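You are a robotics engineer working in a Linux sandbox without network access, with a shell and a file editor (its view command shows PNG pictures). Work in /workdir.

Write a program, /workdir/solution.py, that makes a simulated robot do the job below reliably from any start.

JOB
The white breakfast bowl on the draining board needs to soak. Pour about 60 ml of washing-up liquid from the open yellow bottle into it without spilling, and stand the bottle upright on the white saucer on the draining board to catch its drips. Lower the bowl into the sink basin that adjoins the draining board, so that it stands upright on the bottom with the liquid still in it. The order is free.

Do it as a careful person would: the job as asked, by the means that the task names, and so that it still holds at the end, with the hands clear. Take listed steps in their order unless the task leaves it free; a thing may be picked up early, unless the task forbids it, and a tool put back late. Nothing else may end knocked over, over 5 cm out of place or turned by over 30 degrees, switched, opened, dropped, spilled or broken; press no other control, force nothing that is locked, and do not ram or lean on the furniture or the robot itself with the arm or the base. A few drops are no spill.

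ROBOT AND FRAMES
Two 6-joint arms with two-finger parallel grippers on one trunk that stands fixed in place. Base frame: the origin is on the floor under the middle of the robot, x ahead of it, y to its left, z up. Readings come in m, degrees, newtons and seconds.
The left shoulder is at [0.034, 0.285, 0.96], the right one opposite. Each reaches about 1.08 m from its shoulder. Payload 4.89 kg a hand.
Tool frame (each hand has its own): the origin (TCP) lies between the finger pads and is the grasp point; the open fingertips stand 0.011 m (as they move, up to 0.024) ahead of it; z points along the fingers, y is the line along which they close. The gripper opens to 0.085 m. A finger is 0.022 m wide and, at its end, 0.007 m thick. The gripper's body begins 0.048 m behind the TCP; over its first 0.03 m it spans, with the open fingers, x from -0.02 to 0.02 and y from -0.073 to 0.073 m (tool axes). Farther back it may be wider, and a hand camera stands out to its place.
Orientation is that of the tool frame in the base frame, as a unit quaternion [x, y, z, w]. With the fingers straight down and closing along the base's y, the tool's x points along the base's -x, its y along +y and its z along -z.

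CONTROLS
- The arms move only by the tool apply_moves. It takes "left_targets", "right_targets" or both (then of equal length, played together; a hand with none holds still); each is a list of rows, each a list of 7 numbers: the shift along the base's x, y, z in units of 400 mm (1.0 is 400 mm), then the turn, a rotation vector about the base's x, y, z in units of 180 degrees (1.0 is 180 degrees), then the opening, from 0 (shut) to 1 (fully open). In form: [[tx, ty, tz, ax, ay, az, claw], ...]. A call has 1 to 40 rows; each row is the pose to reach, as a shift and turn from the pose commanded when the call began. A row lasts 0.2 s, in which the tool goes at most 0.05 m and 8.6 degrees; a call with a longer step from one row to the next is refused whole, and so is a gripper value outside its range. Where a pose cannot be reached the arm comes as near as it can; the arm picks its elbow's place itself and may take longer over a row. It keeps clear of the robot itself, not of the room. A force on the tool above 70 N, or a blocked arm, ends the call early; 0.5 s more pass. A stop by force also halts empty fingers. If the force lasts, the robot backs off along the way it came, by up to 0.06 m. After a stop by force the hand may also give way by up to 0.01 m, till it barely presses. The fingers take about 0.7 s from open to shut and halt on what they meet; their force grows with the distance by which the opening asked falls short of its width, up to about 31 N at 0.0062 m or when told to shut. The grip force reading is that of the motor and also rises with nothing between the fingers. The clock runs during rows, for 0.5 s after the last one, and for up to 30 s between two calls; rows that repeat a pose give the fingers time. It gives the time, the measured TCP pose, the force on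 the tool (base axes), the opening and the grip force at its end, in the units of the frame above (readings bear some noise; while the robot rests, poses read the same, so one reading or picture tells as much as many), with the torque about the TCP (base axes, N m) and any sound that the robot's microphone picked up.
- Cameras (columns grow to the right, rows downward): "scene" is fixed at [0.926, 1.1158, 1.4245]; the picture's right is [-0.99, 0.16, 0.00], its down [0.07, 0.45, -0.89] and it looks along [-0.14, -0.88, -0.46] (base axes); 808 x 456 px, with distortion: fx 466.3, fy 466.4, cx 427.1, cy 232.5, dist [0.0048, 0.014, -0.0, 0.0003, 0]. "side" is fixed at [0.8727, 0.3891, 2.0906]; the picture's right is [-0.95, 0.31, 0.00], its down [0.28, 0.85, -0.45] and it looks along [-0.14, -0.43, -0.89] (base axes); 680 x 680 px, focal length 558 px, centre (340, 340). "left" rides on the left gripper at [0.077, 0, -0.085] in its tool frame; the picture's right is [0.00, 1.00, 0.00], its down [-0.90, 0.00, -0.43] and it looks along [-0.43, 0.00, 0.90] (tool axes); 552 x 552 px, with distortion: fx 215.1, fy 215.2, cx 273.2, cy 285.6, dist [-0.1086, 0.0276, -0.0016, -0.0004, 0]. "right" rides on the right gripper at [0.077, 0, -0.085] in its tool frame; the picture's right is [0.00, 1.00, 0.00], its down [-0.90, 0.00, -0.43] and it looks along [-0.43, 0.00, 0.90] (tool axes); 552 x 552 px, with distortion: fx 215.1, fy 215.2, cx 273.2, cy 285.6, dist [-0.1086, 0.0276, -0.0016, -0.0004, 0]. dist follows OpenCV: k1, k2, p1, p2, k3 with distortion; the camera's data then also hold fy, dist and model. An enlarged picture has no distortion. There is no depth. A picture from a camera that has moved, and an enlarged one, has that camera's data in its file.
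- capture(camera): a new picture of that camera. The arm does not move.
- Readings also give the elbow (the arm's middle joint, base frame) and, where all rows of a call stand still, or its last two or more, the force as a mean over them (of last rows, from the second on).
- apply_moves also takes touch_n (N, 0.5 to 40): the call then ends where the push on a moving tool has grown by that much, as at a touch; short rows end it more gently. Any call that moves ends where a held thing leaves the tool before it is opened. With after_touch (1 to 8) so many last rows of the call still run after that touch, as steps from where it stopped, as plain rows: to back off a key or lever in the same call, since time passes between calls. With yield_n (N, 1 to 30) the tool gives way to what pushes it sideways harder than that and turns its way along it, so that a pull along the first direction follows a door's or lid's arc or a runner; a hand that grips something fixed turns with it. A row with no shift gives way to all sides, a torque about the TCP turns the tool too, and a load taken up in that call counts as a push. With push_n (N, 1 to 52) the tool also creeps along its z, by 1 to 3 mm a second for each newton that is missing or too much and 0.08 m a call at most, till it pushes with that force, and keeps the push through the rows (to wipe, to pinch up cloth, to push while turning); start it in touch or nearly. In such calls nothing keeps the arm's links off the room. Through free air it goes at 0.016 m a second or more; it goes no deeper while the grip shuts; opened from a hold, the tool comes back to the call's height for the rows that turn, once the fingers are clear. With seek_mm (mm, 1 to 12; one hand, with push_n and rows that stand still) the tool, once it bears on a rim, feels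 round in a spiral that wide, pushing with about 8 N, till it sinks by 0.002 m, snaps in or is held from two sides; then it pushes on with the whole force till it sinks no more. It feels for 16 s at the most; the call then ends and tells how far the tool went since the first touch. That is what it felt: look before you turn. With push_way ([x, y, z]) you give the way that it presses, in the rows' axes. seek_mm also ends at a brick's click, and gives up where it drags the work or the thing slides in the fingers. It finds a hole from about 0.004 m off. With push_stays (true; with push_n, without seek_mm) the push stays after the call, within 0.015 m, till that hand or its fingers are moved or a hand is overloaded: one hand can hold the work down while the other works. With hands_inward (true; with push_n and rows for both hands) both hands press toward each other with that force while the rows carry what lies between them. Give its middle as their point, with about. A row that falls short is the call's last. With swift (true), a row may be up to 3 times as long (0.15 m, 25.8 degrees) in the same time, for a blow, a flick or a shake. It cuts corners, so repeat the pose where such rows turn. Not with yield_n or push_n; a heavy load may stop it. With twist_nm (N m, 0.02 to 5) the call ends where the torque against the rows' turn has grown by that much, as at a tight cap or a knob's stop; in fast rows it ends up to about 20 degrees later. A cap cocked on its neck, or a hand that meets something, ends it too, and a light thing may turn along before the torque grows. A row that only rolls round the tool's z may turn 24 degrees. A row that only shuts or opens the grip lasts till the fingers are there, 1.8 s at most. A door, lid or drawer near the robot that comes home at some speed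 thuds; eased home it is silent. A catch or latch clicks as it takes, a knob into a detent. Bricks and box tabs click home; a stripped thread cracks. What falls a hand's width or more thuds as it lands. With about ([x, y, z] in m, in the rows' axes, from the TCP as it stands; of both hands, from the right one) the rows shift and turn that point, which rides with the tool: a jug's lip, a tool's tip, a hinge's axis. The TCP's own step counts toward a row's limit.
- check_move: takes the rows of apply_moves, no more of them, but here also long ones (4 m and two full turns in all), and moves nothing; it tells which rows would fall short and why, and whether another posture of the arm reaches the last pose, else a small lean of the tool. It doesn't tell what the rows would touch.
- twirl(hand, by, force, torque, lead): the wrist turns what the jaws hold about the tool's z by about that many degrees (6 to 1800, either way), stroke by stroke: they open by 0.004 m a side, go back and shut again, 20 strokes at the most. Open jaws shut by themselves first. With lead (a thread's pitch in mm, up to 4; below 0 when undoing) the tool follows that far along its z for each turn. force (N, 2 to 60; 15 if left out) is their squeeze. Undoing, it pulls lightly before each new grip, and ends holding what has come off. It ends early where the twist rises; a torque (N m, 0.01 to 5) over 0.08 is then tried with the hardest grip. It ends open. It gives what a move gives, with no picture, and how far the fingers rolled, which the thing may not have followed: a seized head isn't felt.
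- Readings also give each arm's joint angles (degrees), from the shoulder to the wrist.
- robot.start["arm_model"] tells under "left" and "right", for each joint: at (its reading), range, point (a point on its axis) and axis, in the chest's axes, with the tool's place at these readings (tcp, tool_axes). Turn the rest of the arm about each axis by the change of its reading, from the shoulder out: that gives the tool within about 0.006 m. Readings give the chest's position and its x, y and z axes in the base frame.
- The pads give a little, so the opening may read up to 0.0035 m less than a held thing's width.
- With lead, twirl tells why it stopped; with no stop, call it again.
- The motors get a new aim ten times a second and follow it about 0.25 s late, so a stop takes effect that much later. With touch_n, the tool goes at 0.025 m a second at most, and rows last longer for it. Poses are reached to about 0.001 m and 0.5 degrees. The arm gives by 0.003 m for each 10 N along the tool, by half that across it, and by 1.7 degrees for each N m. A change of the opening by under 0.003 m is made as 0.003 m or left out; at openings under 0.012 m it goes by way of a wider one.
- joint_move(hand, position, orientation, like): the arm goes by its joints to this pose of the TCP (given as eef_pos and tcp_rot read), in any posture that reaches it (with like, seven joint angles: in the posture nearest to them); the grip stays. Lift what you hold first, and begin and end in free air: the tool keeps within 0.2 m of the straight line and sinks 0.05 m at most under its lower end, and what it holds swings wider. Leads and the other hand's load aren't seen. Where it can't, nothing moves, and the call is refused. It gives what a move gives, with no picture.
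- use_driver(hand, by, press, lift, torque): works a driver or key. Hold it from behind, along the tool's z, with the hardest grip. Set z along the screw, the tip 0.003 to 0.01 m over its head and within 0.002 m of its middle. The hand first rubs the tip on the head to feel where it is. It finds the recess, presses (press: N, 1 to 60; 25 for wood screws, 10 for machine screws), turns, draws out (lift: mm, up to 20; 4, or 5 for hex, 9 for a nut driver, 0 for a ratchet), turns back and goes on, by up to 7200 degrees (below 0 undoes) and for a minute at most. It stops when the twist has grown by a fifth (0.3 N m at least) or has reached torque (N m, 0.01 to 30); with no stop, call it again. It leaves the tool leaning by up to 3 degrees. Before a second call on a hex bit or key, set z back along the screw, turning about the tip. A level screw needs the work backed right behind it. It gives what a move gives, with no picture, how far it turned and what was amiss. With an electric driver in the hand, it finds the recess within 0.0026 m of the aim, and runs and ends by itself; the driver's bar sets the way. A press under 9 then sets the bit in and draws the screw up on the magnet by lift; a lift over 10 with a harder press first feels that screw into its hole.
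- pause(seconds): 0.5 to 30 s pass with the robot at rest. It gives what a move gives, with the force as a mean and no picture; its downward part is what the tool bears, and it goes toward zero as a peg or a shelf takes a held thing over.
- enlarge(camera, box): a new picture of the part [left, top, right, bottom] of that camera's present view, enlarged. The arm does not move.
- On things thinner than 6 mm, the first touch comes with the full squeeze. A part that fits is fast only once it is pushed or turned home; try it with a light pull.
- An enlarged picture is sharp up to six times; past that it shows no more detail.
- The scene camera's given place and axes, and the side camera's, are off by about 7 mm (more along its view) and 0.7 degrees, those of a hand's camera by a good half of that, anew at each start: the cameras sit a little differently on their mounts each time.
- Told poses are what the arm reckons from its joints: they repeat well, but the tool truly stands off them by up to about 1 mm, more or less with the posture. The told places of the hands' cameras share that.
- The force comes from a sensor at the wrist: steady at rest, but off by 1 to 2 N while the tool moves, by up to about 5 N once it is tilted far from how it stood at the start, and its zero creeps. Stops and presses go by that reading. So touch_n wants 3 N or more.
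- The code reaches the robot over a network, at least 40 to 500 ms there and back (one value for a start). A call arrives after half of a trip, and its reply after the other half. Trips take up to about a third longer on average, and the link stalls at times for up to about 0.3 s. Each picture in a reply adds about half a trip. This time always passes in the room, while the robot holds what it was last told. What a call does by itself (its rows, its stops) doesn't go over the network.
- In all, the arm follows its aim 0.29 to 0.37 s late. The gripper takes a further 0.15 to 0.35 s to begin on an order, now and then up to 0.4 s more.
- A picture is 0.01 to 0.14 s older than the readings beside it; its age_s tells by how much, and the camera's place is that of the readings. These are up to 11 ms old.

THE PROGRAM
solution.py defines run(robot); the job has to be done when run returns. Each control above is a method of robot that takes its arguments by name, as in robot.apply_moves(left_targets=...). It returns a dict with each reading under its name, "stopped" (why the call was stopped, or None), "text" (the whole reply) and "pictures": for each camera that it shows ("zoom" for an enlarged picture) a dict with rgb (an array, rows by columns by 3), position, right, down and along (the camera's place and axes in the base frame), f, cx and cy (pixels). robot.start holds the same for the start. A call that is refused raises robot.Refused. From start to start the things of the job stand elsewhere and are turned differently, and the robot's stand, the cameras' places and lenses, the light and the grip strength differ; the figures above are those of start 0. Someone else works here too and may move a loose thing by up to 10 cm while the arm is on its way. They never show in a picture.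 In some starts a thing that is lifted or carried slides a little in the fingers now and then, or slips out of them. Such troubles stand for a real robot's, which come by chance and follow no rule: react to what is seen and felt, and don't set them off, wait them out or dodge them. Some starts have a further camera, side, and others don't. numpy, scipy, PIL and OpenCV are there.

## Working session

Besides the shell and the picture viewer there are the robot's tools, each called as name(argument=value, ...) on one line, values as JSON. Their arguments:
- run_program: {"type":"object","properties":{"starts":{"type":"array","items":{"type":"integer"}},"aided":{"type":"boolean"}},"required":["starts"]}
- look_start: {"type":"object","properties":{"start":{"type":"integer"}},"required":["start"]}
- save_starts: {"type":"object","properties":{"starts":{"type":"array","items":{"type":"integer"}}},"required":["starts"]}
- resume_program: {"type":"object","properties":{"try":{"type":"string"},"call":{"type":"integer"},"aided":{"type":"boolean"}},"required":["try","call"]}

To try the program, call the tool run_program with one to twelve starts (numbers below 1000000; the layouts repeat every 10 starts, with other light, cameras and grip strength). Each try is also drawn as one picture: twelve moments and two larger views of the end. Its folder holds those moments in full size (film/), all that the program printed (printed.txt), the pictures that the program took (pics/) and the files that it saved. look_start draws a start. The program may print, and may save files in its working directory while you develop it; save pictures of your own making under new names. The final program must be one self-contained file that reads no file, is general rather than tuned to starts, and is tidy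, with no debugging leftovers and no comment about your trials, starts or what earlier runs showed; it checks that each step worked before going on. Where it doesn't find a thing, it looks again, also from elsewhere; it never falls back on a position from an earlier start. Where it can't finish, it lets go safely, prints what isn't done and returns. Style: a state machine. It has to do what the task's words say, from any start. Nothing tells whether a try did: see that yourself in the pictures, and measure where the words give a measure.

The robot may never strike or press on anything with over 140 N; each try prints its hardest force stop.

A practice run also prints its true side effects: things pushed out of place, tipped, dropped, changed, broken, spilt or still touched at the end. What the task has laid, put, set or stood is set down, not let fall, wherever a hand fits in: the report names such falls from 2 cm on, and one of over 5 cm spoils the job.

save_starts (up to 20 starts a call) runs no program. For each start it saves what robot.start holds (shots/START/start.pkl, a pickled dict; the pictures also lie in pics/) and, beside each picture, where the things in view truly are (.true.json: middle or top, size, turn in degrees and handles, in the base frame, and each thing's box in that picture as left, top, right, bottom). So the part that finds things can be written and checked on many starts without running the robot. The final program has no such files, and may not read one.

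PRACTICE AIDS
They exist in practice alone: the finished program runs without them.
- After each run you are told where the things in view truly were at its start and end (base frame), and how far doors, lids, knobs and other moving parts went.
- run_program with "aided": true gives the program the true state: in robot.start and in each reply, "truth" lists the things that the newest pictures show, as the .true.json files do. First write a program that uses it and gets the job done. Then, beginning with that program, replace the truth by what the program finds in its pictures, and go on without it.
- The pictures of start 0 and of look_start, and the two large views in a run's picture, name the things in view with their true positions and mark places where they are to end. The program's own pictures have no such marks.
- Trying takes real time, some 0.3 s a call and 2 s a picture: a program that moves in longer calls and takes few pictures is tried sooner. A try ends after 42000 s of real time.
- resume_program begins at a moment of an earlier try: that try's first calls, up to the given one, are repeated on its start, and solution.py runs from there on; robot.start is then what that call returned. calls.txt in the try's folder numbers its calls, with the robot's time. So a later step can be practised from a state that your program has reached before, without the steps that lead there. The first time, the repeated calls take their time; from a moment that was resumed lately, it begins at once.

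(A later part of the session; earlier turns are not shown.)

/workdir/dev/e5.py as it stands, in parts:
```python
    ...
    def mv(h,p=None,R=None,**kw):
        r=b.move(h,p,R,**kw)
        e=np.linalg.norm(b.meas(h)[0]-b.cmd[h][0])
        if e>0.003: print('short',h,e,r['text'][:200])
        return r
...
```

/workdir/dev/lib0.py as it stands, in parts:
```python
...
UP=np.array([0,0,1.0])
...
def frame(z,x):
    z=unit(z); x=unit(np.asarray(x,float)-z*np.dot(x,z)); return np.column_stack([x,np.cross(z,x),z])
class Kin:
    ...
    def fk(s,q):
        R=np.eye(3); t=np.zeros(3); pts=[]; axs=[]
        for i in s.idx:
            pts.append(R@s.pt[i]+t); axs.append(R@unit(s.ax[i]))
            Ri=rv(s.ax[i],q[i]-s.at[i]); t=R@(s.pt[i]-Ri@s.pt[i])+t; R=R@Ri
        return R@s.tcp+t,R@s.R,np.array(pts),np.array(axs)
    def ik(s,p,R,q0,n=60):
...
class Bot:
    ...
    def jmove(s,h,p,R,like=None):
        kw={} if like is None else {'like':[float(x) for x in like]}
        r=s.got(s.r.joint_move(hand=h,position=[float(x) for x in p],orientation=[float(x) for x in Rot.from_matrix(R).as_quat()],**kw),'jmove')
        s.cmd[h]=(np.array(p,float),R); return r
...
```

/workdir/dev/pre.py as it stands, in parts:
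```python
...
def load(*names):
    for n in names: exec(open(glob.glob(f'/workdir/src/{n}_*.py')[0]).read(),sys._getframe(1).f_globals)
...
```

```bash
cd /workdir && cat dev/lib0.py && cat dev/e5.py && cat dev/pre.py && cat dev/montage.py
```

```text
import numpy as np, cv2, pickle, time
from scipy.spatial.transform import Rotation as Rot
np.set_printoptions(precision=4, suppress=True, linewidth=200)
UP=np.array([0,0,1.0])
def unit(v): v=np.asarray(v,float); return v/np.linalg.norm(v)
def rv(axis,deg): return Rot.from_rotvec(unit(axis)*np.radians(deg)).as_matrix()
def frame(z,x):
    z=unit(z); x=unit(np.asarray(x,float)-z*np.dot(x,z)); return np.column_stack([x,np.cross(z,x),z])
class Kin:
    def __init__(s,start,side):
        m=start['arm_model'][side]; C=np.array(start['chest axes']).T; c=np.array(start['chest position'])
        s.at=np.array(m['at']); s.rng=np.array(m['range']); s.pt=np.array(m['point'])@C.T+c; s.ax=np.array(m['axis'])@C.T
        s.tcp=C@m['tcp']+c; s.R=C@np.array(m['tool_axes']).T
        s.idx=[i for i in range(7) if s.rng[i,1]>s.rng[i,0]]
    def fk(s,q):
        R=np.eye(3); t=np.zeros(3); pts=[]; axs=[]
        for i in s.idx:
            pts.append(R@s.pt[i]+t); axs.append(R@unit(s.ax[i]))
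            Ri=rv(s.ax[i],q[i]-s.at[i]); t=R@(s.pt[i]-Ri@s.pt[i])+t; R=R@Ri
        return R@s.tcp+t,R@s.R,np.array(pts),np.array(axs)
    def ik(s,p,R,q0,n=60):
        q=np.array(q0,float)
        for _ in range(n):
            pp,RR,pts,axs=s.fk(q)
            e=np.r_[p-pp,0.3*Rot.from_matrix(R@RR.T).as_rotvec()]
            if np.linalg.norm(e)<1e-5: break
            J=np.vstack([np.cross(axs,pp-pts).T,0.3*axs.T])
            d=np.degrees(J.T@np.linalg.solve(J@J.T+1e-4*np.eye(6),e))
            d*=min(1,15/np.abs(d).max())
            q[s.idx]+=d; q=np.clip(q,s.rng[:,0],s.rng[:,1])
        return q,np.linalg.norm(e)
class Bot:
    def __init__(s,robot):
        s.r=robot; s.last=robot.start; s.cmd={}; s.claw={}; s.log=[]; s.truth=robot.start.get('truth')
        for h in('left','right'):
            if h+'_eef_pos' in s.last: s.cmd[h]=s.meas(h); s.claw[h]=min(1,s.last[h+'_opening']/0.085)
    def meas(s,h): return np.array(s.last[h+'_eef_pos']),Rot.from_quat(s.last[h+'_tcp_rot']).as_matrix()
    def got(s,r,tag=''):
        if 'left_eef_pos' in r: s.last=r
        if r.get('truth'): s.truth=r['truth']
        s.log.append((tag,r)); 
        if r.get('stopped'): print('STOP',tag,r['stopped'])
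        return r
    def path(s,h,poses,claw=None,**kw):
        if claw is not None: s.claw[h]=claw
        r=None
        for i in range(0,len(poses),40):
            p0,R0=s.cmd[h]; ch=poses[i:i+40]
            rows=[[*((p-p0)/0.4),*(Rot.from_matrix(R@R0.T).as_rotvec()/np.pi),s.claw[h]] for p,R in ch]
            r=s.got(s.r.apply_moves(**{h+'_targets':[[float(x) for x in row] for row in rows]},**kw),'move')
            if r['stopped']: s.cmd[h]=s.meas(h); return r
            s.cmd[h]=ch[-1]
        return r
    def line(s,a,b,v=0.04,w=7):
        (p0,R0),(p,R)=a,b; d=Rot.from_matrix(R@R0.T).as_rotvec()
        n=int(max(1,np.ceil(np.linalg.norm(p-p0)/v),np.ceil(np.degrees(np.linalg.norm(d))/w)))
        return [(p0+(p-p0)*k/n,Rot.from_rotvec(d*k/n).as_matrix()@R0) for k in range(1,n+1)]
    def move(s,h,p=None,R=None,v=0.04,w=7,claw=None,**kw):
        p=s.cmd[h][0] if p is None else np.array(p,float); R=s.cmd[h][1] if R is None else R
        return s.path(h,s.line(s.cmd[h],(p,R),v,w),claw,**kw)
    def jmove(s,h,p,R,like=None):
        kw={} if like is None else {'like':[float(x) for x in like]}
        r=s.got(s.r.joint_move(hand=h,position=[float(x) for x in p],orientation=[float(x) for x in Rot.from_matrix(R).as_quat()],**kw),'jmove')
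        s.cmd[h]=(np.array(p,float),R); return r
    def cap(s,c,tag=''): return s.got(s.r.capture(camera=c),'cap '+c+' '+tag)
    def pause(s,t): return s.got(s.r.pause(seconds=t),'pause')
    def thing(s,n):
        return [t for t in s.truth if n in t['name']][0]
    def dump(s,f='log.pkl'): pickle.dump(s.log,open(f,'wb'))
def pK(p): return np.array([[p['f'],0,p['cx']],[0,p.get('fy',p['f']),p['cy']],[0,0,1.0]]),np.array(p.get('dist',np.zeros(5)),float)
def pR(p): return np.array([p['right'],p['down'],p['along']],float)
def project(p,X):
    K,d=pK(p); X=(np.atleast_2d(X)-p['position'])@pR(p).T
    return cv2.projectPoints(X,np.zeros(3),np.zeros(3),K,d)[0].reshape(-1,2)
def rays(p,uv):
    K,d=pK(p); n=cv2.undistortPointsIter(np.array(uv,float).reshape(-1,1,2),K,d,None,None,(3,50,1e-9)).reshape(-1,2)
    v=np.c_[n,np.ones(len(n))]@pR(p); return v/np.linalg.norm(v,axis=1)[:,None]
def triang(obs):
    A=np.zeros((3,3)); b=np.zeros(3)
    for p,uv,*off in obs:
        d=rays(p,[uv])[0]; M=np.eye(3)-np.outer(d,d); A+=M; b+=M@(p['position']-(off[0] if off else 0))
    return np.linalg.solve(A,b)
def onplane(p,uv,z):
    d=rays(p,uv); return p['position']+d*((z-p['position'][2])/d[:,2])[:,None]
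def boxof(p,X,pad=0):
    uv=project(p,X); lo=uv.min(0)-pad; hi=uv.max(0)+pad; c=(lo+hi)/2; h=(hi-lo).max()/2
    H,W=p['rgb'].shape[:2]
    return [int(max(0,c[0]-h)),int(max(0,c[1]-h)),int(min(W,c[0]+h)),int(min(H,c[1]+h))]
def circle(c,r,n=24):
    a=np.linspace(0,2*np.pi,n,endpoint=False); return np.asarray(c)+r*np.c_[np.cos(a),np.sin(a),0*a]
CAMP=np.array([0.077,0,-0.085]); CAMR=np.array([[0,1,0],[-0.903,0,-0.4295],[-0.4295,0,0.903]])
def campic(b,h):
    p,R=b.meas(h); d=dict(f=215.1,fy=215.2,cx=273.2,cy=285.6,dist=[-0.1086,0.0276,-0.0016,-0.0004,0],rgb=np.zeros((552,552,3)))
    d['position']=p+R@CAMP; d['right'],d['down'],d['along']=CAMR@R.T; return d
def lookpose(cam,target,top,above=0):
    """camera at cam, target `above` degrees over the optical axis, picture top toward `top`"""
    a=unit(np.asarray(target)-cam); R=frame(a,top); R=R@rv([0,1,0],25.44-above)
    return cam-R@CAMP,R
def run(robot):
    b=Bot(robot)
    KR=Kin(robot.start,'right'); KL=Kin(robot.start,'left')
    T0=time.time()
    def hd(a,pitch=0): a=np.radians(a); p=np.radians(pitch); return np.array([np.cos(a)*np.cos(p),np.sin(a)*np.cos(p),-np.sin(p)])
    def mv(h,p=None,R=None,**kw):
        r=b.move(h,p,R,**kw)
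        e=np.linalg.norm(b.meas(h)[0]-b.cmd[h][0])
        if e>0.003: print('short',h,e,r['text'][:200])
        return r
    def cap(h,tag): b.pause(0.5); r=b.cap(h,tag); return r
    def th(n): return np.array(b.thing(n).get('centre',b.thing(n).get('top')))
    def zoom(h,c,r,tag): b.got(robot.enlarge(camera=h,box=boxof(campic(b,h),np.r_[circle(c,r)])),'zoom '+h+' '+tag)
    def F(h): return np.array(b.pause(1)[h+'_mean force'])
    try:
        b.log.append(('start',{k:v for k,v in robot.start.items() if k!='pictures'}))
        mv('right',[0.40,-0.42,1.25])
        R=frame(hd(10,25),UP); p=np.array([0.44,-0.42,1.24]); q,e=KR.ik(p,R,[-30,-20,0,120,-10,-57,0]); b.jmove('right',p,R,q)
        cap('right','survey')
        mv('left',*lookpose(np.array([0.72,0.50,1.26]),[0.86,0.30,0.88],[0,-1,0],15)); cap('left','basin')
        mv('left',*lookpose(np.array([0.70,0.16,1.34]),[0.85,-0.20,0.9],[0,-1,0.5],10)); cap('left','survey')
        sink=th('sink bowl'); c=th('bottle'); sc=th('saucer'); bw=th('breakfast')
        zoom('left',sc,0.1,'saucer')
        a=np.degrees(np.arctan2(c[1]+0.42,c[0]-0.06)); R=frame(hd(a,-4),UP); g=np.array([c[0],c[1],1.03])
        mv('right',g-0.2*hd(a)+0.04*UP,R); cap('right','far'); 
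        c2=th('bottle'); print('bottle moved',c2-c); g[:2]=c2[:2]
        mv('right',g-0.10*hd(a),R); cap('right','near')
        c3=th('bottle'); print('bottle moved',c3-c2,b.thing('bottle')); g[:2]=c3[:2]
        mv('right',g-0.10*hd(a),R); mv('right',g-0.004*hd(a),R,v=0.015); cap('right','around'); f0=F('right')
        r=mv('right',claw=0); print('grip',r['right_opening'],r['right_gripper_force'],b.thing('bottle'))
        mv('right',g+0.02*UP,v=0.008); f1=F('right'); print('lift',f1-f0,b.last['right_opening'],b.thing('bottle'))
        mv('right',g+0.10*UP,v=0.02); f2=F('right'); cap('right','held'); cap('left','held'); print('WEIGHT',f1-f0,f2-f0,b.thing('bottle'),b.meas('right')[0])
        bw=th('breakfast')
        mv('right',[bw[0],bw[1]-0.17,1.13],frame(hd(0,-4),UP),v=0.025)
        mv('left',*lookpose(bw+[-0.02,0.09,0.22],bw,[0,-1,0],10)); cap('left','watch'); zoom('left',th('breakfast')+0.03*UP,0.08,'bowl')
        print('bowl moved',th('breakfast')-bw,b.thing('bottle'),b.meas('right')[0])
        sc=th('saucer'); a=np.degrees(np.arctan2(sc[1]+0.42,sc[0]-0.06)); R=frame(hd(a+7,-4),UP)
        mv('left',*lookpose(np.array([sc[0]-0.2,sc[1]+0.25,1.15]),sc+0.06*UP,[0,0,1],10)); cap('left','saucer')
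        mv('right',[sc[0]-0.06*hd(a)[0],sc[1]-0.06*hd(a)[1],1.12],R,v=0.025); 
        s2=th('saucer'); print('saucer moved',s2-sc); sc=s2
        off=th('bottle')-b.meas('right')[0]; print('off',off)
        foot=np.array([sc[0],sc[1],0.889+0.149])-off
        mv('right',foot+0.02*UP,v=0.015); cap('left','over saucer'); f0=F('right')
        r=mv('right',foot-0.01*UP,v=0.003,touch_n=3); print('touch',r['stopped'],b.meas('right')[0]-foot,F('right')-f0,b.thing('bottle'))
        mv('right',claw=1); mv('right',b.cmd['right'][0]-0.12*hd(a+7),v=0.02); cap('right','placed'); cap('left','placed'); print('placed',b.thing('bottle'),b.thing('saucer'))
        mv('right',[0.55,-0.45,1.15],frame(hd(15,15),UP))
        bw=th('breakfast'); 
        def grasp(c,phi):
            o=hd(phi); z=-o*0.512-UP*0.859
            return c+o*0.0623+UP*0.025,frame(z,np.cross(UP,o))
        phi=np.degrees(np.arctan2(0.42-bw[1],0.06-bw[0])); p,R=grasp(bw,phi)
        mv('left',p-0.10*R[:,2]+0.05*UP,R); cap('left','bowl far')
        bw2=th('breakfast'); print('bowl moved',bw2-bw); bw=bw2; p,R=grasp(bw,phi)
        mv('left',p-0.05*R[:,2],R,claw=0.45); cap('left','bowl near'); bw2=th('breakfast'); print('bowl moved',bw2-bw); bw=bw2; p,R=grasp(bw,phi); mv('left',p-0.05*R[:,2],R)
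        mv('left',p,R,v=0.012); f0=F('left'); r=mv('left',claw=0); print('bowl grip',r['left_opening'],r['left_gripper_force'],F('left')-f0,b.thing('breakfast'))
        mv('left',p+0.06*UP,v=0.012); print('bowl lift',F('left')-f0,b.last['left_opening'],b.thing('breakfast'),bw); cap('left','bowl held'); cap('right','bowl held')
        goal=np.array([0.79,sink[1]-0.11,0.0]); P=[]
        for t in np.linspace(0,1,22)[1:]:
            c=bw+0.06*UP; c[:2]+=t*(goal-bw)[:2]; P.append(grasp(c,phi+t*(45-phi)))
        b.path('left',P); cap('left','over basin')
        goal[2]=0.592+0.03; mv('left',*grasp(goal,45),v=0.02); f0=F('left'); cap('left','in basin'); print('low',b.thing('breakfast'),goal,b.last['left_joint angles'])
        goal[2]=0.58; r=mv('left',*grasp(goal,45),v=0.003,touch_n=3); print('touch',r['stopped'],b.meas('left')[0],F('left')-f0,b.last['left_ft_torque'],b.thing('breakfast'))
        mv('left',claw=0.4); p,R=b.cmd['left']; mv('left',p-0.04*R[:,2]+0.01*UP,v=0.01); print('released',b.thing('breakfast'))
        mv('left',[p[0],p[1]+0.03,1.0]); mv('left',claw=1); cap('left','end'); print('end',b.thing('breakfast'),'real',time.time()-T0)
    finally:
        b.dump()
import pickle,glob,json,sys,time,os
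from dataclasses import dataclass
import cv2, numpy as np
from scipy.optimize import least_squares
from scipy.spatial.transform import Rotation
np.set_printoptions(precision=4, suppress=True, linewidth=200)
sys.path.insert(0,'/workdir/dev')
from montage import montage
from scipy.ndimage import map_coordinates
def load(*names):
    for n in names: exec(open(glob.glob(f'/workdir/src/{n}_*.py')[0]).read(),sys._getframe(1).f_globals)
def toolpose(r,h): return Pose(np.array(r[h+'_eef_pos']),Rotation.from_quat(r[h+'_tcp_rot']).as_matrix())
def draw(view,pts,scale=2,gamma=0.8,crop=None,cols=((0,0,255),(0,255,0),(255,0,255),(255,255,0))):
    im=(255*(np.clip(view.rgb[...,::-1],0,255)/255.)**gamma).astype(np.uint8); im=cv2.resize(im,None,fx=scale,fy=scale,interpolation=cv2.INTER_CUBIC)
    for k,P in enumerate(pts):
        for u,ok in zip(view.project(P),view.shows(P)):
            if ok: cv2.circle(im,tuple(np.round((u+0.5)*scale-0.5).astype(int)),1,cols[k%len(cols)],-1)
    return im if crop is None else im[crop[1]*scale:crop[3]*scale,crop[0]*scale:crop[2]*scale]
def views_of(run):
    """tagged, calibrated views from a log"""
    L=pickle.load(open(run+'/log.pkl','rb')); out=[]; last=None
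    for tag,r in L:
        if 'left_eef_pos' in r: last=r
        for c,p in r.get('pictures',{}).items(): out.append((tag,c,p,last,r.get('truth')))
    return out
import sys, numpy as np, cv2
def montage(files, out, cols=3, w=600, labels=None):
    ims=[]
    for i,f in enumerate(files):
        im=cv2.imread(f) if isinstance(f,str) else f
        h=int(im.shape[0]*w/im.shape[1]); im=cv2.resize(im,(w,h),interpolation=cv2.INTER_AREA if w<im.shape[1] else cv2.INTER_CUBIC)
        lab=labels[i] if labels else (f[-32:] if isinstance(f,str) else str(i))
        cv2.putText(im,lab,(4,14),0,0.45,(0,255,255),1)
        ims.append(im)
    H=max(i.shape[0] for i in ims)
    ims=[np.vstack([i,np.zeros((H-i.shape[0],w,3),np.uint8)]) for i in ims]
    while len(ims)%cols: ims.append(np.zeros_like(ims[0]))
    cv2.imwrite(out,np.vstack([np.hstack(ims[i:i+cols]) for i in range(0,len(ims),cols)]))
if __name__=='__main__':
    montage(sys.argv[4:],sys.argv[1],int(sys.argv[2]),int(sys.argv[3]))
```

```bash
cd /workdir && cat dev/e1.py && cat runs/007_start5/printed.txt runs/007_start5/calls.txt; cat dev/t_sink.py; cat dev/t_bowl.py; python3 -c "
import pickle
s=pickle.load(open('shots/0/start.pkl','rb'))
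import pprint; pprint.pprint(s['arm_model']); print(s.keys())"; nproc; free -g
```

```text
def run(robot):
    b=Bot(robot); print(robot.start.keys()); print(b.truth)
    KR=Kin(robot.start,'right'); KL=Kin(robot.start,'left')
    try:
        for i in range(3):
            r=b.pause(2); print(r['time_s'],r['left_ft_force'],r['right_ft_force'],r['right_ft_torque'])
        print(r['text'])
        R=frame([1,0,0],UP); p=np.array([0.56,-0.42,1.2])
        q,e=KR.ik(p,R,[-30,-20,0,130,24,-57,0]); print(q,e)
        r=b.jmove('right',p,R,q); print(r['text'])
        bt=b.thing('bottle'); c=np.array(bt['centre']); bw=np.array(b.thing('breakfast')['centre'])
        az=unit([c[0]-0.06,c[1]+0.42,0]); R=frame(az,UP); g=np.array([c[0],c[1],1.02])
        r=b.move('right',g-0.2*az+0.05*UP,R); print(r['text'],r['pictures'].keys(),r.get('truth'))
        r=b.move('right',g-0.08*az,R); b.cap('right')
        r=b.move('right',g,R,v=0.015); print(r['right_ft_force']);b.cap('right')
        for i in range(2):
            r=b.pause(2); print('empty',r['time_s'],r['right_ft_force'],r['right_ft_torque'])
        r=b.move('right',claw=0); print(r['text'])
        r=b.move('right',g+0.06*UP,v=0.015); print(r['text'],r.get('truth'))
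        for i in range(8):
            r=b.pause(2); print('held',r['time_s'],r['right_ft_force'],r['right_ft_torque'],r['right_opening'])
        # left looks at the bowl
        zl=unit([0.1,-0.35,-1]); RL=frame(zl,[0,-1,0]); 
        r=b.move('left',bw+[-0.0,0.2,0.25],RL); print(r['text']); b.cap('left'); b.cap('scene');b.cap('side')
    finally:
        b.dump()
Traceback (most recent call last):
  File "solution.py", line 116, in run
    R=frame(hd(10,25),UP); p=np.array([0.44,-0.42,1.24]); q,e=KR.ik(p,R,[-30,-20,0,120,-10,-57,0]); b.jmove('right',p,R,q)
                                                                                                    ~~~~~~~^^^^^^^^^^^^^^^
  File "solution.py", line 63, in jmove
    r=s.got(s.r.joint_move(hand=h,position=[float(x) for x in p],orientation=[float(x) for x in Rot.from_matrix(R).as_quat()],**kw),'jmove')
            ~~~~~~~~~~~~~~^^^^^^^^^^^^^^^^^^^^^^^^^^^^^^^^^^^^^^^^^^^^^^^^^^^^^^^^^^^^^^^^^^^^^^^^^^^^^^^^^^^^^^^^^^^^^^^^^^^^^^^^^
Refused: it found no way there; nothing moved
1 1.8 s apply_moves
exec(open('dev/lib0.py').read())
s=pickle.load(open('shots/0/start.pkl','rb'))
K=Kin(s,'left')
def caps(q):
    p,R,pts,axs=K.fk(q); z=R[:,2]
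    w1=pts[3]; w2=pts[4]; w3=p-0.242*z; lat=unit(w2-w1); d5=unit(w3-w2)
    el=pts[2]; el=el+lat*np.dot(w1-el,lat)
    cam=p+R@[0.077,0,-0.1]
    return dict(fore=(el,w1,0.04),w1=(w1-0.02*lat,w1+0.12*lat,0.042),w2=(w2-0.01*d5,w2+0.11*d5,0.042),w3=(w3-0.02*z,w3+0.15*z,0.045),
       grip=(p-0.06*z-0.04*R[:,1],p-0.06*z+0.04*R[:,1],0.025),cam=(cam,cam,0.035))
def dist(X,cy):
    inside=np.minimum(np.minimum(X[:,0]-0.65,1.13-X[:,0]),0.29-np.abs(X[:,1]-cy))
    up=X[:,2]-0.88
    d=np.where(inside>0,np.where(up>0,np.hypot(inside,up),inside),up)
    return np.where(X[:,0]<0.585,np.hypot(0.585-X[:,0],np.maximum(up,0)),d)
def clear(q,cy):
    return {k:dist(a+np.linspace(0,1,25)[:,None]*(b-a),cy).min()-r for k,(a,b,r) in caps(q).items()}
def grasp(c,phi,tilt,sgn):
    o=np.array([np.cos(phi),np.sin(phi),0]); z=-o*np.sin(tilt)-UP*np.cos(tilt)
    return c+o*0.061+UP*0.056,frame(z,sgn*np.cross(UP,o))
if __name__=='__main__':
  for cy in (0.365,):
   for tilt in (30,22):
    for name,q0 in (('plain',[0,50,0,60,90,90,0]),('flip',[0,50,0,60,-40,-90,0])):
      res=[]
      for phi in range(0,360,20):
        best=None
        for x in np.arange(0.76,1.02,0.02):
          for dy in (-0.12,0,0.12):
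            for sgn in (1,):
                p,R=grasp(np.array([x,cy+dy,0.56]),np.radians(phi),np.radians(tilt),sgn)
                K.rng[6]=[-720,720]
                q,e=K.ik(p,R,q0,40)
                if e>1e-3 or np.sign(q[5])!=np.sign(q0[5]): continue
                c=clear(q,cy); m=min(c.values())
                if best is None or m>best[0]: best=(round(m,3),min(c,key=c.get),phi,round(x,2),dy,q.round(0))
        if best and best[0]>0.0: print(cy,tilt,name,*best)
exec(open('dev/pre.py').read()); load('10','20')
LINK_HOLES=np.array([[0.0176,s*y,z] for s in(-1,1) for y,z in((0.0305,-0.0573),(0.0247,-0.0641))])
s=pickle.load(open('shots/0/start.pkl','rb'))
t=time.time(); M={h:calibrate_mount(s['pictures'][h],toolpose(s,h)) for h in('left','right')}; print(time.time()-t)
def show(m): 
    c=np.array([0.077,0,-0.085]); return (m.carry(c)-c)*1000,np.degrees(Rotation.from_matrix(m.R).as_rotvec())
print(show(M['left']),show(M['right']))
for run in('002','003'):
    for tag,c,p,last,tr in views_of(f'runs/{run}_start0')[:3]:
        if c in M and last[c+'_opening']>0.08: print(c,show(calibrate_mount(p,toolpose(last,c))))
V=[(tag,View(p,toolpose(last,'left'),M['left'])) for tag,c,p,last,tr in views_of('runs/005_start0') if 'scene' not in tag]
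print({k:v for k,v in views_of('runs/005_start0')[0][2].items() if k!='rgb'})
def fitring(vs,feat,c,r,least=0.05,reaches=(0.01,0.004,0.002,0.001,0.001),flat=False):
    x=np.r_[c,0,0,r,0,0]
    def out(x):
        a=np.linspace(0,2*np.pi,120,endpoint=False); P,N=ring(x[5]+x[6]*np.cos(2*a)+x[7]*np.sin(2*a),0,120)
        q=standing_at(x[:3]).nudged([0,0,0,x[3],x[4],0]); return q.carry(P),N@q.R.T
    for re in reaches:
        T=[trace_edges(v,feat,*out(x),re,least) for v in vs]
        f=lambda x: np.r_[np.concatenate([softened((((v.project(out(x)[0])-fo)*n).sum(1))[ok]/max(1.5,re/0.001)) for v,(fo,n,ok) in zip(vs,T)]),x[3:5]*(1000 if flat else 1)]
        x=least_squares(f,x,x_scale=[1e-3]*3+[1e-2]*2+[1e-3]*3).x
    return x,np.abs(f(x)).mean(),out(x)[0],np.mean([t[2].mean() for t in T])
def rep(n,x,e,c): print(n,'c',x[:3].round(4),'tilt',np.degrees(x[3:5]).round(1),'r',round(x[5]*1e3,2),'ell',round(np.hypot(x[6],x[7])*1e3,2),round(np.degrees(np.arctan2(x[7],x[6]))/2),'res',round(e,2),round(c,2))
ims=[]
def wall(rgb): return -brightness(rgb)
for k,(L,r0,z0) in enumerate((('L0',0.029,0.886),('L1',0.0362,0.893),('L2',0.052,0.9215),('L3',0.052,0.9215),('L4',0.053,0.9225))):
    vs=[v for t,v in V if L in t]
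    x,e,P,c=fitring(vs,whiteness,[0.697,-0.044,0.945],0.066); rep(L+' rim',x,e,c)
    y,e,Q,c=fitring(vs,wall if k==0 else blueness,[0.696,-0.0446,z0],r0,0.015,(0.002,0.002,0.001,0.001),flat=k>0); rep(L+' liq',y,e,c)
    ims.append(draw(vs[0],[P,Q],1))
    if k==0: ims.append(draw(vs[2],[P,Q],1))

for tag,c,p,last,tr in views_of('runs/005_start0'):
    if 'scene' in tag: im=(255*(p['rgb'][...,::-1]/255.)**0.6).astype(np.uint8); ims[1]=im[100:400,250:550]; print(p['f'])
montage([ims[1],ims[2],ims[3]],'view/a.png',3,552)
{'left': {'at': [11.0, 1.43, 0.0, 83.64, 85.06, 90.0, 10.98],
          'axis': [[0.0, 0.0, -1.0],
                   [0.1908, 0.9816, 0.0],
                   [0.0, 0.0, 0.0],
                   [0.1908, 0.9816, 0.0],
                   [-0.1908, -0.9816, 0.0],
                   [0.9816, -0.1908, -0.0001],
                   [0.0001, -0.0001, 1.0]],
          'point': [[0.06, 0.42, 0.0],
                    [0.0337, 0.2845, 0.0],
                    [0.0337, 0.2845, 0.0],
                    [0.0691, 0.4111, 0.4249],
                    [0.4524, 0.3366, 0.4586],
                    [0.4282, 0.2119, 0.4586],
                    [0.5264, 0.1929, 0.3586]],
          'range': [[-170.0, 170.0],
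                    [-95.0, 112.0],
                    [0.0, 0.0],
                    [2.0, 164.0],
                    [-66.0, 273.0],
                    [-170.0, 170.0],
                    [-175.0, 175.0]],
          'slides': [False, False, False, False, False, False, False],
          'tcp': [0.5263, 0.1929, 0.2165],
          'tool_axes': [[-1.0, 0.0003, 0.0001],
                        [0.0003, 1.0, 0.0001],
                        [-0.0001, 0.0001, -1.0]]},
 'right': {'at': [-52.13, -14.73, 0.0, 87.87, 73.14, 90.0, -52.14],
           'axis': [[0.0, 0.0, 1.0],
                    [0.7894, 0.6138, 0.0],
                    [0.0, 0.0, 0.0],
                    [0.7894, 0.6138, 0.0],
                    [-0.7894, -0.6138, 0.0],
                    [-0.6138, 0.7894, -0.0001],
                    [0.0, -0.0001, -1.0]],
           'point': [[0.06, -0.42, 0.0],
                     [0.1689, -0.3353, 0.0],
                     [0.1689, -0.3353, 0.0],
                     [-0.0008, -0.3304, 0.411],
                     [0.2295, -0.6266, 0.5247],
                     [0.3298, -0.5486, 0.5247],
                     [0.3911, -0.6276, 0.4247]],
           'range': [[-170.0, 170.0],
                     [-95.0, 112.0],
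                     [0.0, 0.0],
                     [2.0, 164.0],
                     [-66.0, 273.0],
                     [-170.0, 170.0],
                     [-175.0, 175.0]],
           'slides': [False, False, False, False, False, False, False],
           'tcp': [0.3911, -0.6276, 0.2827],
           'tool_axes': [[-1.0, -0.0001, 0.0],
                         [-0.0001, 1.0, -0.0001],
                         [0.0, -0.0001, -1.0]]}}
dict_keys(['stopped', 'text', 'time_s', 'left_eef_pos', 'left_tcp_rot', 'left_ft_force', 'left_ft_torque', 'left_opening', 'left_gripper_force', 'left_joint angles', 'left_elbow', 'right_eef_pos', 'right_tcp_rot', 'right_ft_force', 'right_ft_torque', 'right_opening', 'right_gripper_force', 'right_joint angles', 'right_elbow', 'chest position', 'chest axes', 'pictures', 'arm_model'])
2
               total        used        free      shared  buff/cache   available
Mem:               3           0           3           0           0           3
Swap:              0           0           0
```

View /workdir/start0/pics/000_scene.png

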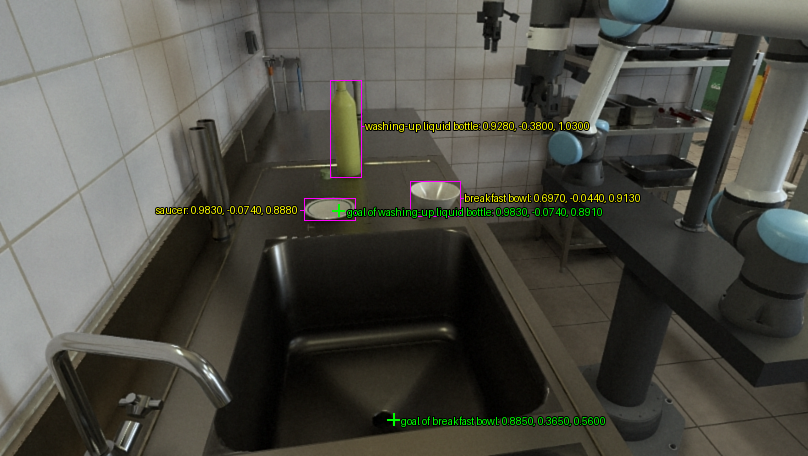

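```bash
cd /workdir && cat > dev/t_flip.py <<'EOF'
exec(open('dev/lib0.py').read())
s=pickle.load(open('shots/0/start.pkl','rb'))
K=Kin(s,'right')
def hd(a,pitch=0): a=np.radians(a); p=np.radians(pitch); return np.array([np.cos(a)*np.cos(p),np.sin(a)*np.cos(p),-np.sin(p)])
DOWN=frame([0,0,-1],[-1,0,0])
def ev(p0,R0,p1,R1,q00=None):
    q0,e0=K.ik(np.array(p0),R0,K.at if q00 is None else q00); q1,e1=K.ik(np.array(p1),R1,[-30,-20,0,120,-10,-57,0])
    P=np.array([K.fk(q0+t*(q1-q0))[0] for t in np.linspace(0,1,41)])
    d=np.array(p1)-p0; t=np.clip((P-p0)@d/(d@d),0,1); dev=np.linalg.norm(P-p0-t[:,None]*d,axis=1).max()
    return dict(e=round(e0+e1,4),dev=round(dev,3),sink=round(min(p0[2],p1[2])-P[:,2].min(),3),xmax=P[:,0].max().round(3),zmax=P[:,2].max().round(3),q0=q0.round(),q1=q1.round())
if __name__=='__main__':
    print(ev([0.391,-0.628,1.243],DOWN,[0.56,-0.42,1.2],frame([1,0,0],UP)))
    print(ev([0.40,-0.42,1.25],DOWN,[0.44,-0.42,1.24],frame(hd(10,25),UP)))
    for y in(-0.62,-0.55,-0.5,-0.42):
      for x in (0.36,0.42):
        for x1,z1,pit in((0.56,1.2,0),(0.56,1.25,0),(0.52,1.25,0),(0.52,1.25,15),(0.52,1.3,0)):
          print(x,y,x1,z1,pit,ev([x,y,1.24],DOWN,[x1,-0.42,z1],frame(hd(0,pit),UP)))
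EOF
python3 dev/t_flip.py
```

```text
{'e': np.float64(0.0), 'dev': np.float64(0.136), 'sink': np.float64(0.0), 'xmax': np.float64(0.572), 'zmax': np.float64(1.296), 'q0': array([-52., -15.,   0.,  88.,  73.,  90., -52.]), 'q1': array([-31., -23.,   0., 121.,   7., -59.,  -0.])}
{'e': np.float64(0.0231), 'dev': np.float64(0.178), 'sink': np.float64(0.014), 'xmax': np.float64(0.468), 'zmax': np.float64(1.333), 'q0': array([-23., -21.,   0.,  91.,  70.,  90., -23.]), 'q1': array([-66., -28.,   0., 110., -66., -29., -59.])}
0.36 -0.62 0.56 1.2 0 {'e': np.float64(0.0), 'dev': np.float64(0.134), 'sink': np.float64(0.0), 'xmax': np.float64(0.569), 'zmax': np.float64(1.294), 'q0': array([-55., -19.,   0.,  91.,  72.,  90., -55.]), 'q1': array([-31., -23.,   0., 121.,   7., -59.,  -0.])}
0.36 -0.62 0.56 1.25 0 {'e': np.float64(0.0), 'dev': np.float64(0.125), 'sink': np.float64(0.018), 'xmax': np.float64(0.568), 'zmax': np.float64(1.328), 'q0': array([-55., -19.,   0.,  91.,  72.,  90., -55.]), 'q1': array([-31., -24.,   0., 114.,  -0., -59.,  -0.])}
0.36 -0.62 0.52 1.25 0 {'e': np.float64(0.0), 'dev': np.float64(0.116), 'sink': np.float64(0.019), 'xmax': np.float64(0.53), 'zmax': np.float64(1.321), 'q0': array([-55., -19.,   0.,  91.,  72.,  90., -55.]), 'q1': array([-38., -31.,   0., 117.,  -4., -52.,  -0.])}
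0.36 -0.62 0.52 1.25 15 {'e': np.float64(0.0), 'dev': np.float64(0.132), 'sink': np.float64(0.014), 'xmax': np.float64(0.541), 'zmax': np.float64(1.346), 'q0': array([-55., -19.,   0.,  91.,  72.,  90., -55.]), 'q1': array([-36., -24.,   0., 105., -27., -55., -11.])}
0.36 -0.62 0.52 1.3 0 {'e': np.float64(0.0), 'dev': np.float64(0.108), 'sink': np.float64(0.013), 'xmax': np.float64(0.53), 'zmax': np.float64(1.356), 'q0': array([-55., -19.,   0.,  91.,  72.,  90., -55.]), 'q1': array([-38., -30.,   0., 109., -11., -52.,  -0.])}
0.42 -0.62 0.56 1.2 0 {'e': np.float64(0.0), 'dev': np.float64(0.142), 'sink': np.float64(0.0), 'xmax': np.float64(0.573), 'zmax': np.float64(1.295), 'q0': array([-48., -12.,   0.,  86.,  74.,  90., -48.]), 'q1': array([-31., -23.,   0., 121.,   7., -59.,  -0.])}
0.42 -0.62 0.56 1.25 0 {'e': np.float64(0.0), 'dev': np.float64(0.132), 'sink': np.float64(0.018), 'xmax': np.float64(0.572), 'zmax': np.float64(1.329), 'q0': array([-48., -12.,   0.,  86.,  74.,  90., -48.]), 'q1': array([-31., -24.,   0., 114.,  -0., -59.,  -0.])}
0.42 -0.62 0.52 1.25 0 {'e': np.float64(0.0), 'dev': np.float64(0.124), 'sink': np.float64(0.017), 'xmax': np.float64(0.534), 'zmax': np.float64(1.323), 'q0': array([-48., -12.,   0.,  86.,  74.,  90., -48.]), 'q1': array([-38., -31.,   0., 117.,  -4., -52.,  -0.])}
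0.42 -0.62 0.52 1.25 15 {'e': np.float64(0.0), 'dev': np.float64(0.14), 'sink': np.float64(0.013), 'xmax': np.float64(0.546), 'zmax': np.float64(1.348), 'q0': array([-48., -12.,   0.,  86.,  74.,  90., -48.]), 'q1': array([-36., -24.,   0., 105., -27., -55., -11.])}
0.42 -0.62 0.52 1.3 0 {'e': np.float64(0.0), 'dev': np.float64(0.116), 'sink': np.float64(0.012), 'xmax': np.float64(0.534), 'zmax': np.float64(1.359), 'q0': array([-48., -12.,   0.,  86.,  74.,  90., -48.]), 'q1': array([-38., -30.,   0., 109., -11., -52.,  -0.])}
0.36 -0.55 0.56 1.2 0 {'e': np.float64(0.0), 'dev': np.float64(0.168), 'sink': np.float64(0.0), 'xmax': np.float64(0.566), 'zmax': np.float64(1.294), 'q0': array([-48., -24.,   0.,  94.,  70.,  90., -48.]), 'q1': array([-31., -23.,   0., 121.,   7., -59.,  -0.])}
0.36 -0.55 0.56 1.25 0 {'e': np.float64(0.0), 'dev': np.float64(0.163), 'sink': np.float64(0.018), 'xmax': np.float64(0.565), 'zmax': np.float64(1.328), 'q0': array([-48., -24.,   0.,  94.,  70.,  90., -48.]), 'q1': array([-31., -24.,   0., 114.,  -0., -59.,  -0.])}
0.36 -0.55 0.52 1.25 0 {'e': np.float64(0.0), 'dev': np.float64(0.15), 'sink': np.float64(0.02), 'xmax': np.float64(0.527), 'zmax': np.float64(1.32), 'q0': array([-48., -24.,   0.,  94.,  70.,  90., -48.]), 'q1': array([-38., -31.,   0., 117.,  -4., -52.,  -0.])}
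0.36 -0.55 0.52 1.25 15 {'e': np.float64(0.0), 'dev': np.float64(0.164), 'sink': np.float64(0.014), 'xmax': np.float64(0.537), 'zmax': np.float64(1.346), 'q0': array([-48., -24.,   0.,  94.,  70.,  90., -48.]), 'q1': array([-36., -24.,   0., 105., -27., -55., -11.])}
0.36 -0.55 0.52 1.3 0 {'e': np.float64(0.0), 'dev': np.float64(0.147), 'sink': np.float64(0.013), 'xmax': np.float64(0.527), 'zmax': np.float64(1.355), 'q0': array([-48., -24.,   0.,  94.,  70.,  90., -48.]), 'q1': array([-38., -30.,   0., 109., -11., -52.,  -0.])}
0.42 -0.55 0.56 1.2 0 {'e': np.float64(0.0), 'dev': np.float64(0.172), 'sink': np.float64(0.0), 'xmax': np.float64(0.57), 'zmax': np.float64(1.294), 'q0': array([-40., -16.,   0.,  89.,  73.,  90., -40.]), 'q1': array([-31., -23.,   0., 121.,   7., -59.,  -0.])}
0.42 -0.55 0.56 1.25 0 {'e': np.float64(0.0), 'dev': np.float64(0.165), 'sink': np.float64(0.018), 'xmax': np.float64(0.569), 'zmax': np.float64(1.329), 'q0': array([-40., -16.,   0.,  89.,  73.,  90., -40.]), 'q1': array([-31., -24.,   0., 114.,  -0., -59.,  -0.])}
0.42 -0.55 0.52 1.25 0 {'e': np.float64(0.0), 'dev': np.float64(0.154), 'sink': np.float64(0.018), 'xmax': np.float64(0.531), 'zmax': np.float64(1.322), 'q0': array([-40., -16.,   0.,  89.,  73.,  90., -40.]), 'q1': array([-38., -31.,   0., 117.,  -4., -52.,  -0.])}
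0.42 -0.55 0.52 1.25 15 {'e': np.float64(0.0), 'dev': np.float64(0.167), 'sink': np.float64(0.014), 'xmax': np.float64(0.542), 'zmax': np.float64(1.347), 'q0': array([-40., -16.,   0.,  89.,  73.,  90., -40.]), 'q1': array([-36., -24.,   0., 105., -27., -55., -11.])}
0.42 -0.55 0.52 1.3 0 {'e': np.float64(0.0), 'dev': np.float64(0.149), 'sink': np.float64(0.012), 'xmax': np.float64(0.53), 'zmax': np.float64(1.357), 'q0': array([-40., -16.,   0.,  89.,  73.,  90., -40.]), 'q1': array([-38., -30.,   0., 109., -11., -52.,  -0.])}
0.36 -0.5 0.56 1.2 0 {'e': np.float64(0.0), 'dev': np.float64(0.195), 'sink': np.float64(0.0), 'xmax': np.float64(0.565), 'zmax': np.float64(1.294), 'q0': array([-40., -26.,   0.,  95.,  69.,  90., -40.]), 'q1': array([-31., -23.,   0., 121.,   7., -59.,  -0.])}
0.36 -0.5 0.56 1.25 0 {'e': np.float64(0.0), 'dev': np.float64(0.194), 'sink': np.float64(0.018), 'xmax': np.float64(0.564), 'zmax': np.float64(1.328), 'q0': array([-40., -26.,   0.,  95.,  69.,  90., -40.]), 'q1': array([-31., -24.,   0., 114.,  -0., -59.,  -0.])}
0.36 -0.5 0.52 1.25 0 {'e': np.float64(0.0), 'dev': np.float64(0.181), 'sink': np.float64(0.02), 'xmax': np.float64(0.526), 'zmax': np.float64(1.32), 'q0': array([-40., -26.,   0.,  95.,  69.,  90., -40.]), 'q1': array([-38., -31.,   0., 117.,  -4., -52.,  -0.])}
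0.36 -0.5 0.52 1.25 15 {'e': np.float64(0.0), 'dev': np.float64(0.194), 'sink': np.float64(0.014), 'xmax': np.float64(0.534), 'zmax': np.float64(1.346), 'q0': array([-40., -26.,   0.,  95.,  69.,  90., -40.]), 'q1': array([-36., -24.,   0., 105., -27., -55., -11.])}
0.36 -0.5 0.52 1.3 0 {'e': np.float64(0.0), 'dev': np.float64(0.181), 'sink': np.float64(0.014), 'xmax': np.float64(0.525), 'zmax': np.float64(1.355), 'q0': array([-40., -26.,   0.,  95.,  69.,  90., -40.]), 'q1': array([-38., -30.,   0., 109., -11., -52.,  -0.])}
0.42 -0.5 0.56 1.2 0 {'e': np.float64(0.0), 'dev': np.float64(0.199), 'sink': np.float64(0.0), 'xmax': np.float64(0.568), 'zmax': np.float64(1.294), 'q0': array([-34., -18.,   0.,  90.,  73.,  90., -34.]), 'q1': array([-31., -23.,   0., 121.,   7., -59.,  -0.])}
0.42 -0.5 0.56 1.25 0 {'e': np.float64(0.0), 'dev': np.float64(0.195), 'sink': np.float64(0.018), 'xmax': np.float64(0.567), 'zmax': np.float64(1.328), 'q0': array([-34., -18.,   0.,  90.,  73.,  90., -34.]), 'q1': array([-31., -24.,   0., 114.,  -0., -59.,  -0.])}
0.42 -0.5 0.52 1.25 0 {'e': np.float64(0.0), 'dev': np.float64(0.18), 'sink': np.float64(0.019), 'xmax': np.float64(0.529), 'zmax': np.float64(1.321), 'q0': array([-34., -18.,   0.,  90.,  73.,  90., -34.]), 'q1': array([-38., -31.,   0., 117.,  -4., -52.,  -0.])}
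0.42 -0.5 0.52 1.25 15 {'e': np.float64(0.0), 'dev': np.float64(0.192), 'sink': np.float64(0.014), 'xmax': np.float64(0.539), 'zmax': np.float64(1.346), 'q0': array([-34., -18.,   0.,  90.,  73.,  90., -34.]), 'q1': array([-36., -24.,   0., 105., -27., -55., -11.])}
0.42 -0.5 0.52 1.3 0 {'e': np.float64(0.0), 'dev': np.float64(0.178), 'sink': np.float64(0.013), 'xmax': np.float64(0.529), 'zmax': np.float64(1.356), 'q0': array([-34., -18.,   0.,  90.,  73.,  90., -34.]), 'q1': array([-38., -30.,   0., 109., -11., -52.,  -0.])}
0.36 -0.42 0.56 1.2 0 {'e': np.float64(0.0), 'dev': np.float64(0.216), 'sink': np.float64(0.0), 'xmax': np.float64(0.564), 'zmax': np.float64(1.294), 'q0': array([-26., -27.,   0.,  96.,  68.,  90., -26.]), 'q1': array([-31., -23.,   0., 121.,   7., -59.,  -0.])}
0.36 -0.42 0.56 1.25 0 {'e': np.float64(0.0), 'dev': np.float64(0.22), 'sink': np.float64(0.018), 'xmax': np.float64(0.563), 'zmax': np.float64(1.328), 'q0': array([-26., -27.,   0.,  96.,  68.,  90., -26.]), 'q1': array([-31., -24.,   0., 114.,  -0., -59.,  -0.])}
0.36 -0.42 0.52 1.25 0 {'e': np.float64(0.0), 'dev': np.float64(0.211), 'sink': np.float64(0.02), 'xmax': np.float64(0.524), 'zmax': np.float64(1.32), 'q0': array([-26., -27.,   0.,  96.,  68.,  90., -26.]), 'q1': array([-38., -31.,   0., 117.,  -4., -52.,  -0.])}
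0.36 -0.42 0.52 1.25 15 {'e': np.float64(0.0), 'dev': np.float64(0.225), 'sink': np.float64(0.014), 'xmax': np.float64(0.532), 'zmax': np.float64(1.346), 'q0': array([-26., -27.,   0.,  96.,  68.,  90., -26.]), 'q1': array([-36., -24.,   0., 105., -27., -55., -11.])}
0.36 -0.42 0.52 1.3 0 {'e': np.float64(0.0), 'dev': np.float64(0.214), 'sink': np.float64(0.014), 'xmax': np.float64(0.524), 'zmax': np.float64(1.355), 'q0': array([-26., -27.,   0.,  96.,  68.,  90., -26.]), 'q1': array([-38., -30.,   0., 109., -11., -52.,  -0.])}
0.42 -0.42 0.56 1.2 0 {'e': np.float64(0.0), 'dev': np.float64(0.217), 'sink': np.float64(0.0), 'xmax': np.float64(0.567), 'zmax': np.float64(1.294), 'q0': array([-22., -19.,   0.,  91.,  72.,  90., -22.]), 'q1': array([-31., -23.,   0., 121.,   7., -59.,  -0.])}
0.42 -0.42 0.56 1.25 0 {'e': np.float64(0.0), 'dev': np.float64(0.222), 'sink': np.float64(0.018), 'xmax': np.float64(0.566), 'zmax': np.float64(1.328), 'q0': array([-22., -19.,   0.,  91.,  72.,  90., -22.]), 'q1': array([-31., -24.,   0., 114.,  -0., -59.,  -0.])}
0.42 -0.42 0.52 1.25 0 {'e': np.float64(0.0), 'dev': np.float64(0.212), 'sink': np.float64(0.019), 'xmax': np.float64(0.527), 'zmax': np.float64(1.321), 'q0': array([-22., -19.,   0.,  91.,  72.,  90., -22.]), 'q1': array([-38., -31.,   0., 117.,  -4., -52.,  -0.])}
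0.42 -0.42 0.52 1.25 15 {'e': np.float64(0.0), 'dev': np.float64(0.225), 'sink': np.float64(0.014), 'xmax': np.float64(0.537), 'zmax': np.float64(1.346), 'q0': array([-22., -19.,   0.,  91.,  72.,  90., -22.]), 'q1': array([-36., -24.,   0., 105., -27., -55., -11.])}
0.42 -0.42 0.52 1.3 0 {'e': np.float64(0.0), 'dev': np.float64(0.215), 'sink': np.float64(0.013), 'xmax': np.float64(0.527), 'zmax': np.float64(1.356), 'q0': array([-22., -19.,   0.,  91.,  72.,  90., -22.]), 'q1': array([-38., -30.,   0., 109., -11., -52.,  -0.])}
```

```bash
cd /workdir && python3 - <<'EOF'
s=open('dev/e5.py').read()
s=s.replace("mv('right',[0.40,-0.42,1.25])","mv('right',[0.40,-0.62,1.24])")
s=s.replace("R=frame(hd(10,25),UP); p=np.array([0.44,-0.42,1.24]); q,e=KR.ik(p,R,[-30,-20,0,120,-10,-57,0]); b.jmove('right',p,R,q)",
"R=frame(hd(0,0),UP); p=np.array([0.54,-0.42,1.23]); b.jmove('right',p,R,[-34,-27,0,118,0,-56,0])\n        mv('right',[0.54,-0.40,1.21],frame(hd(8,12),UP))")
open('dev/e5.py','w').write(s)
EOF
cat dev/lib0.py dev/e5.py > solution.py
```

```text
(no output)
```

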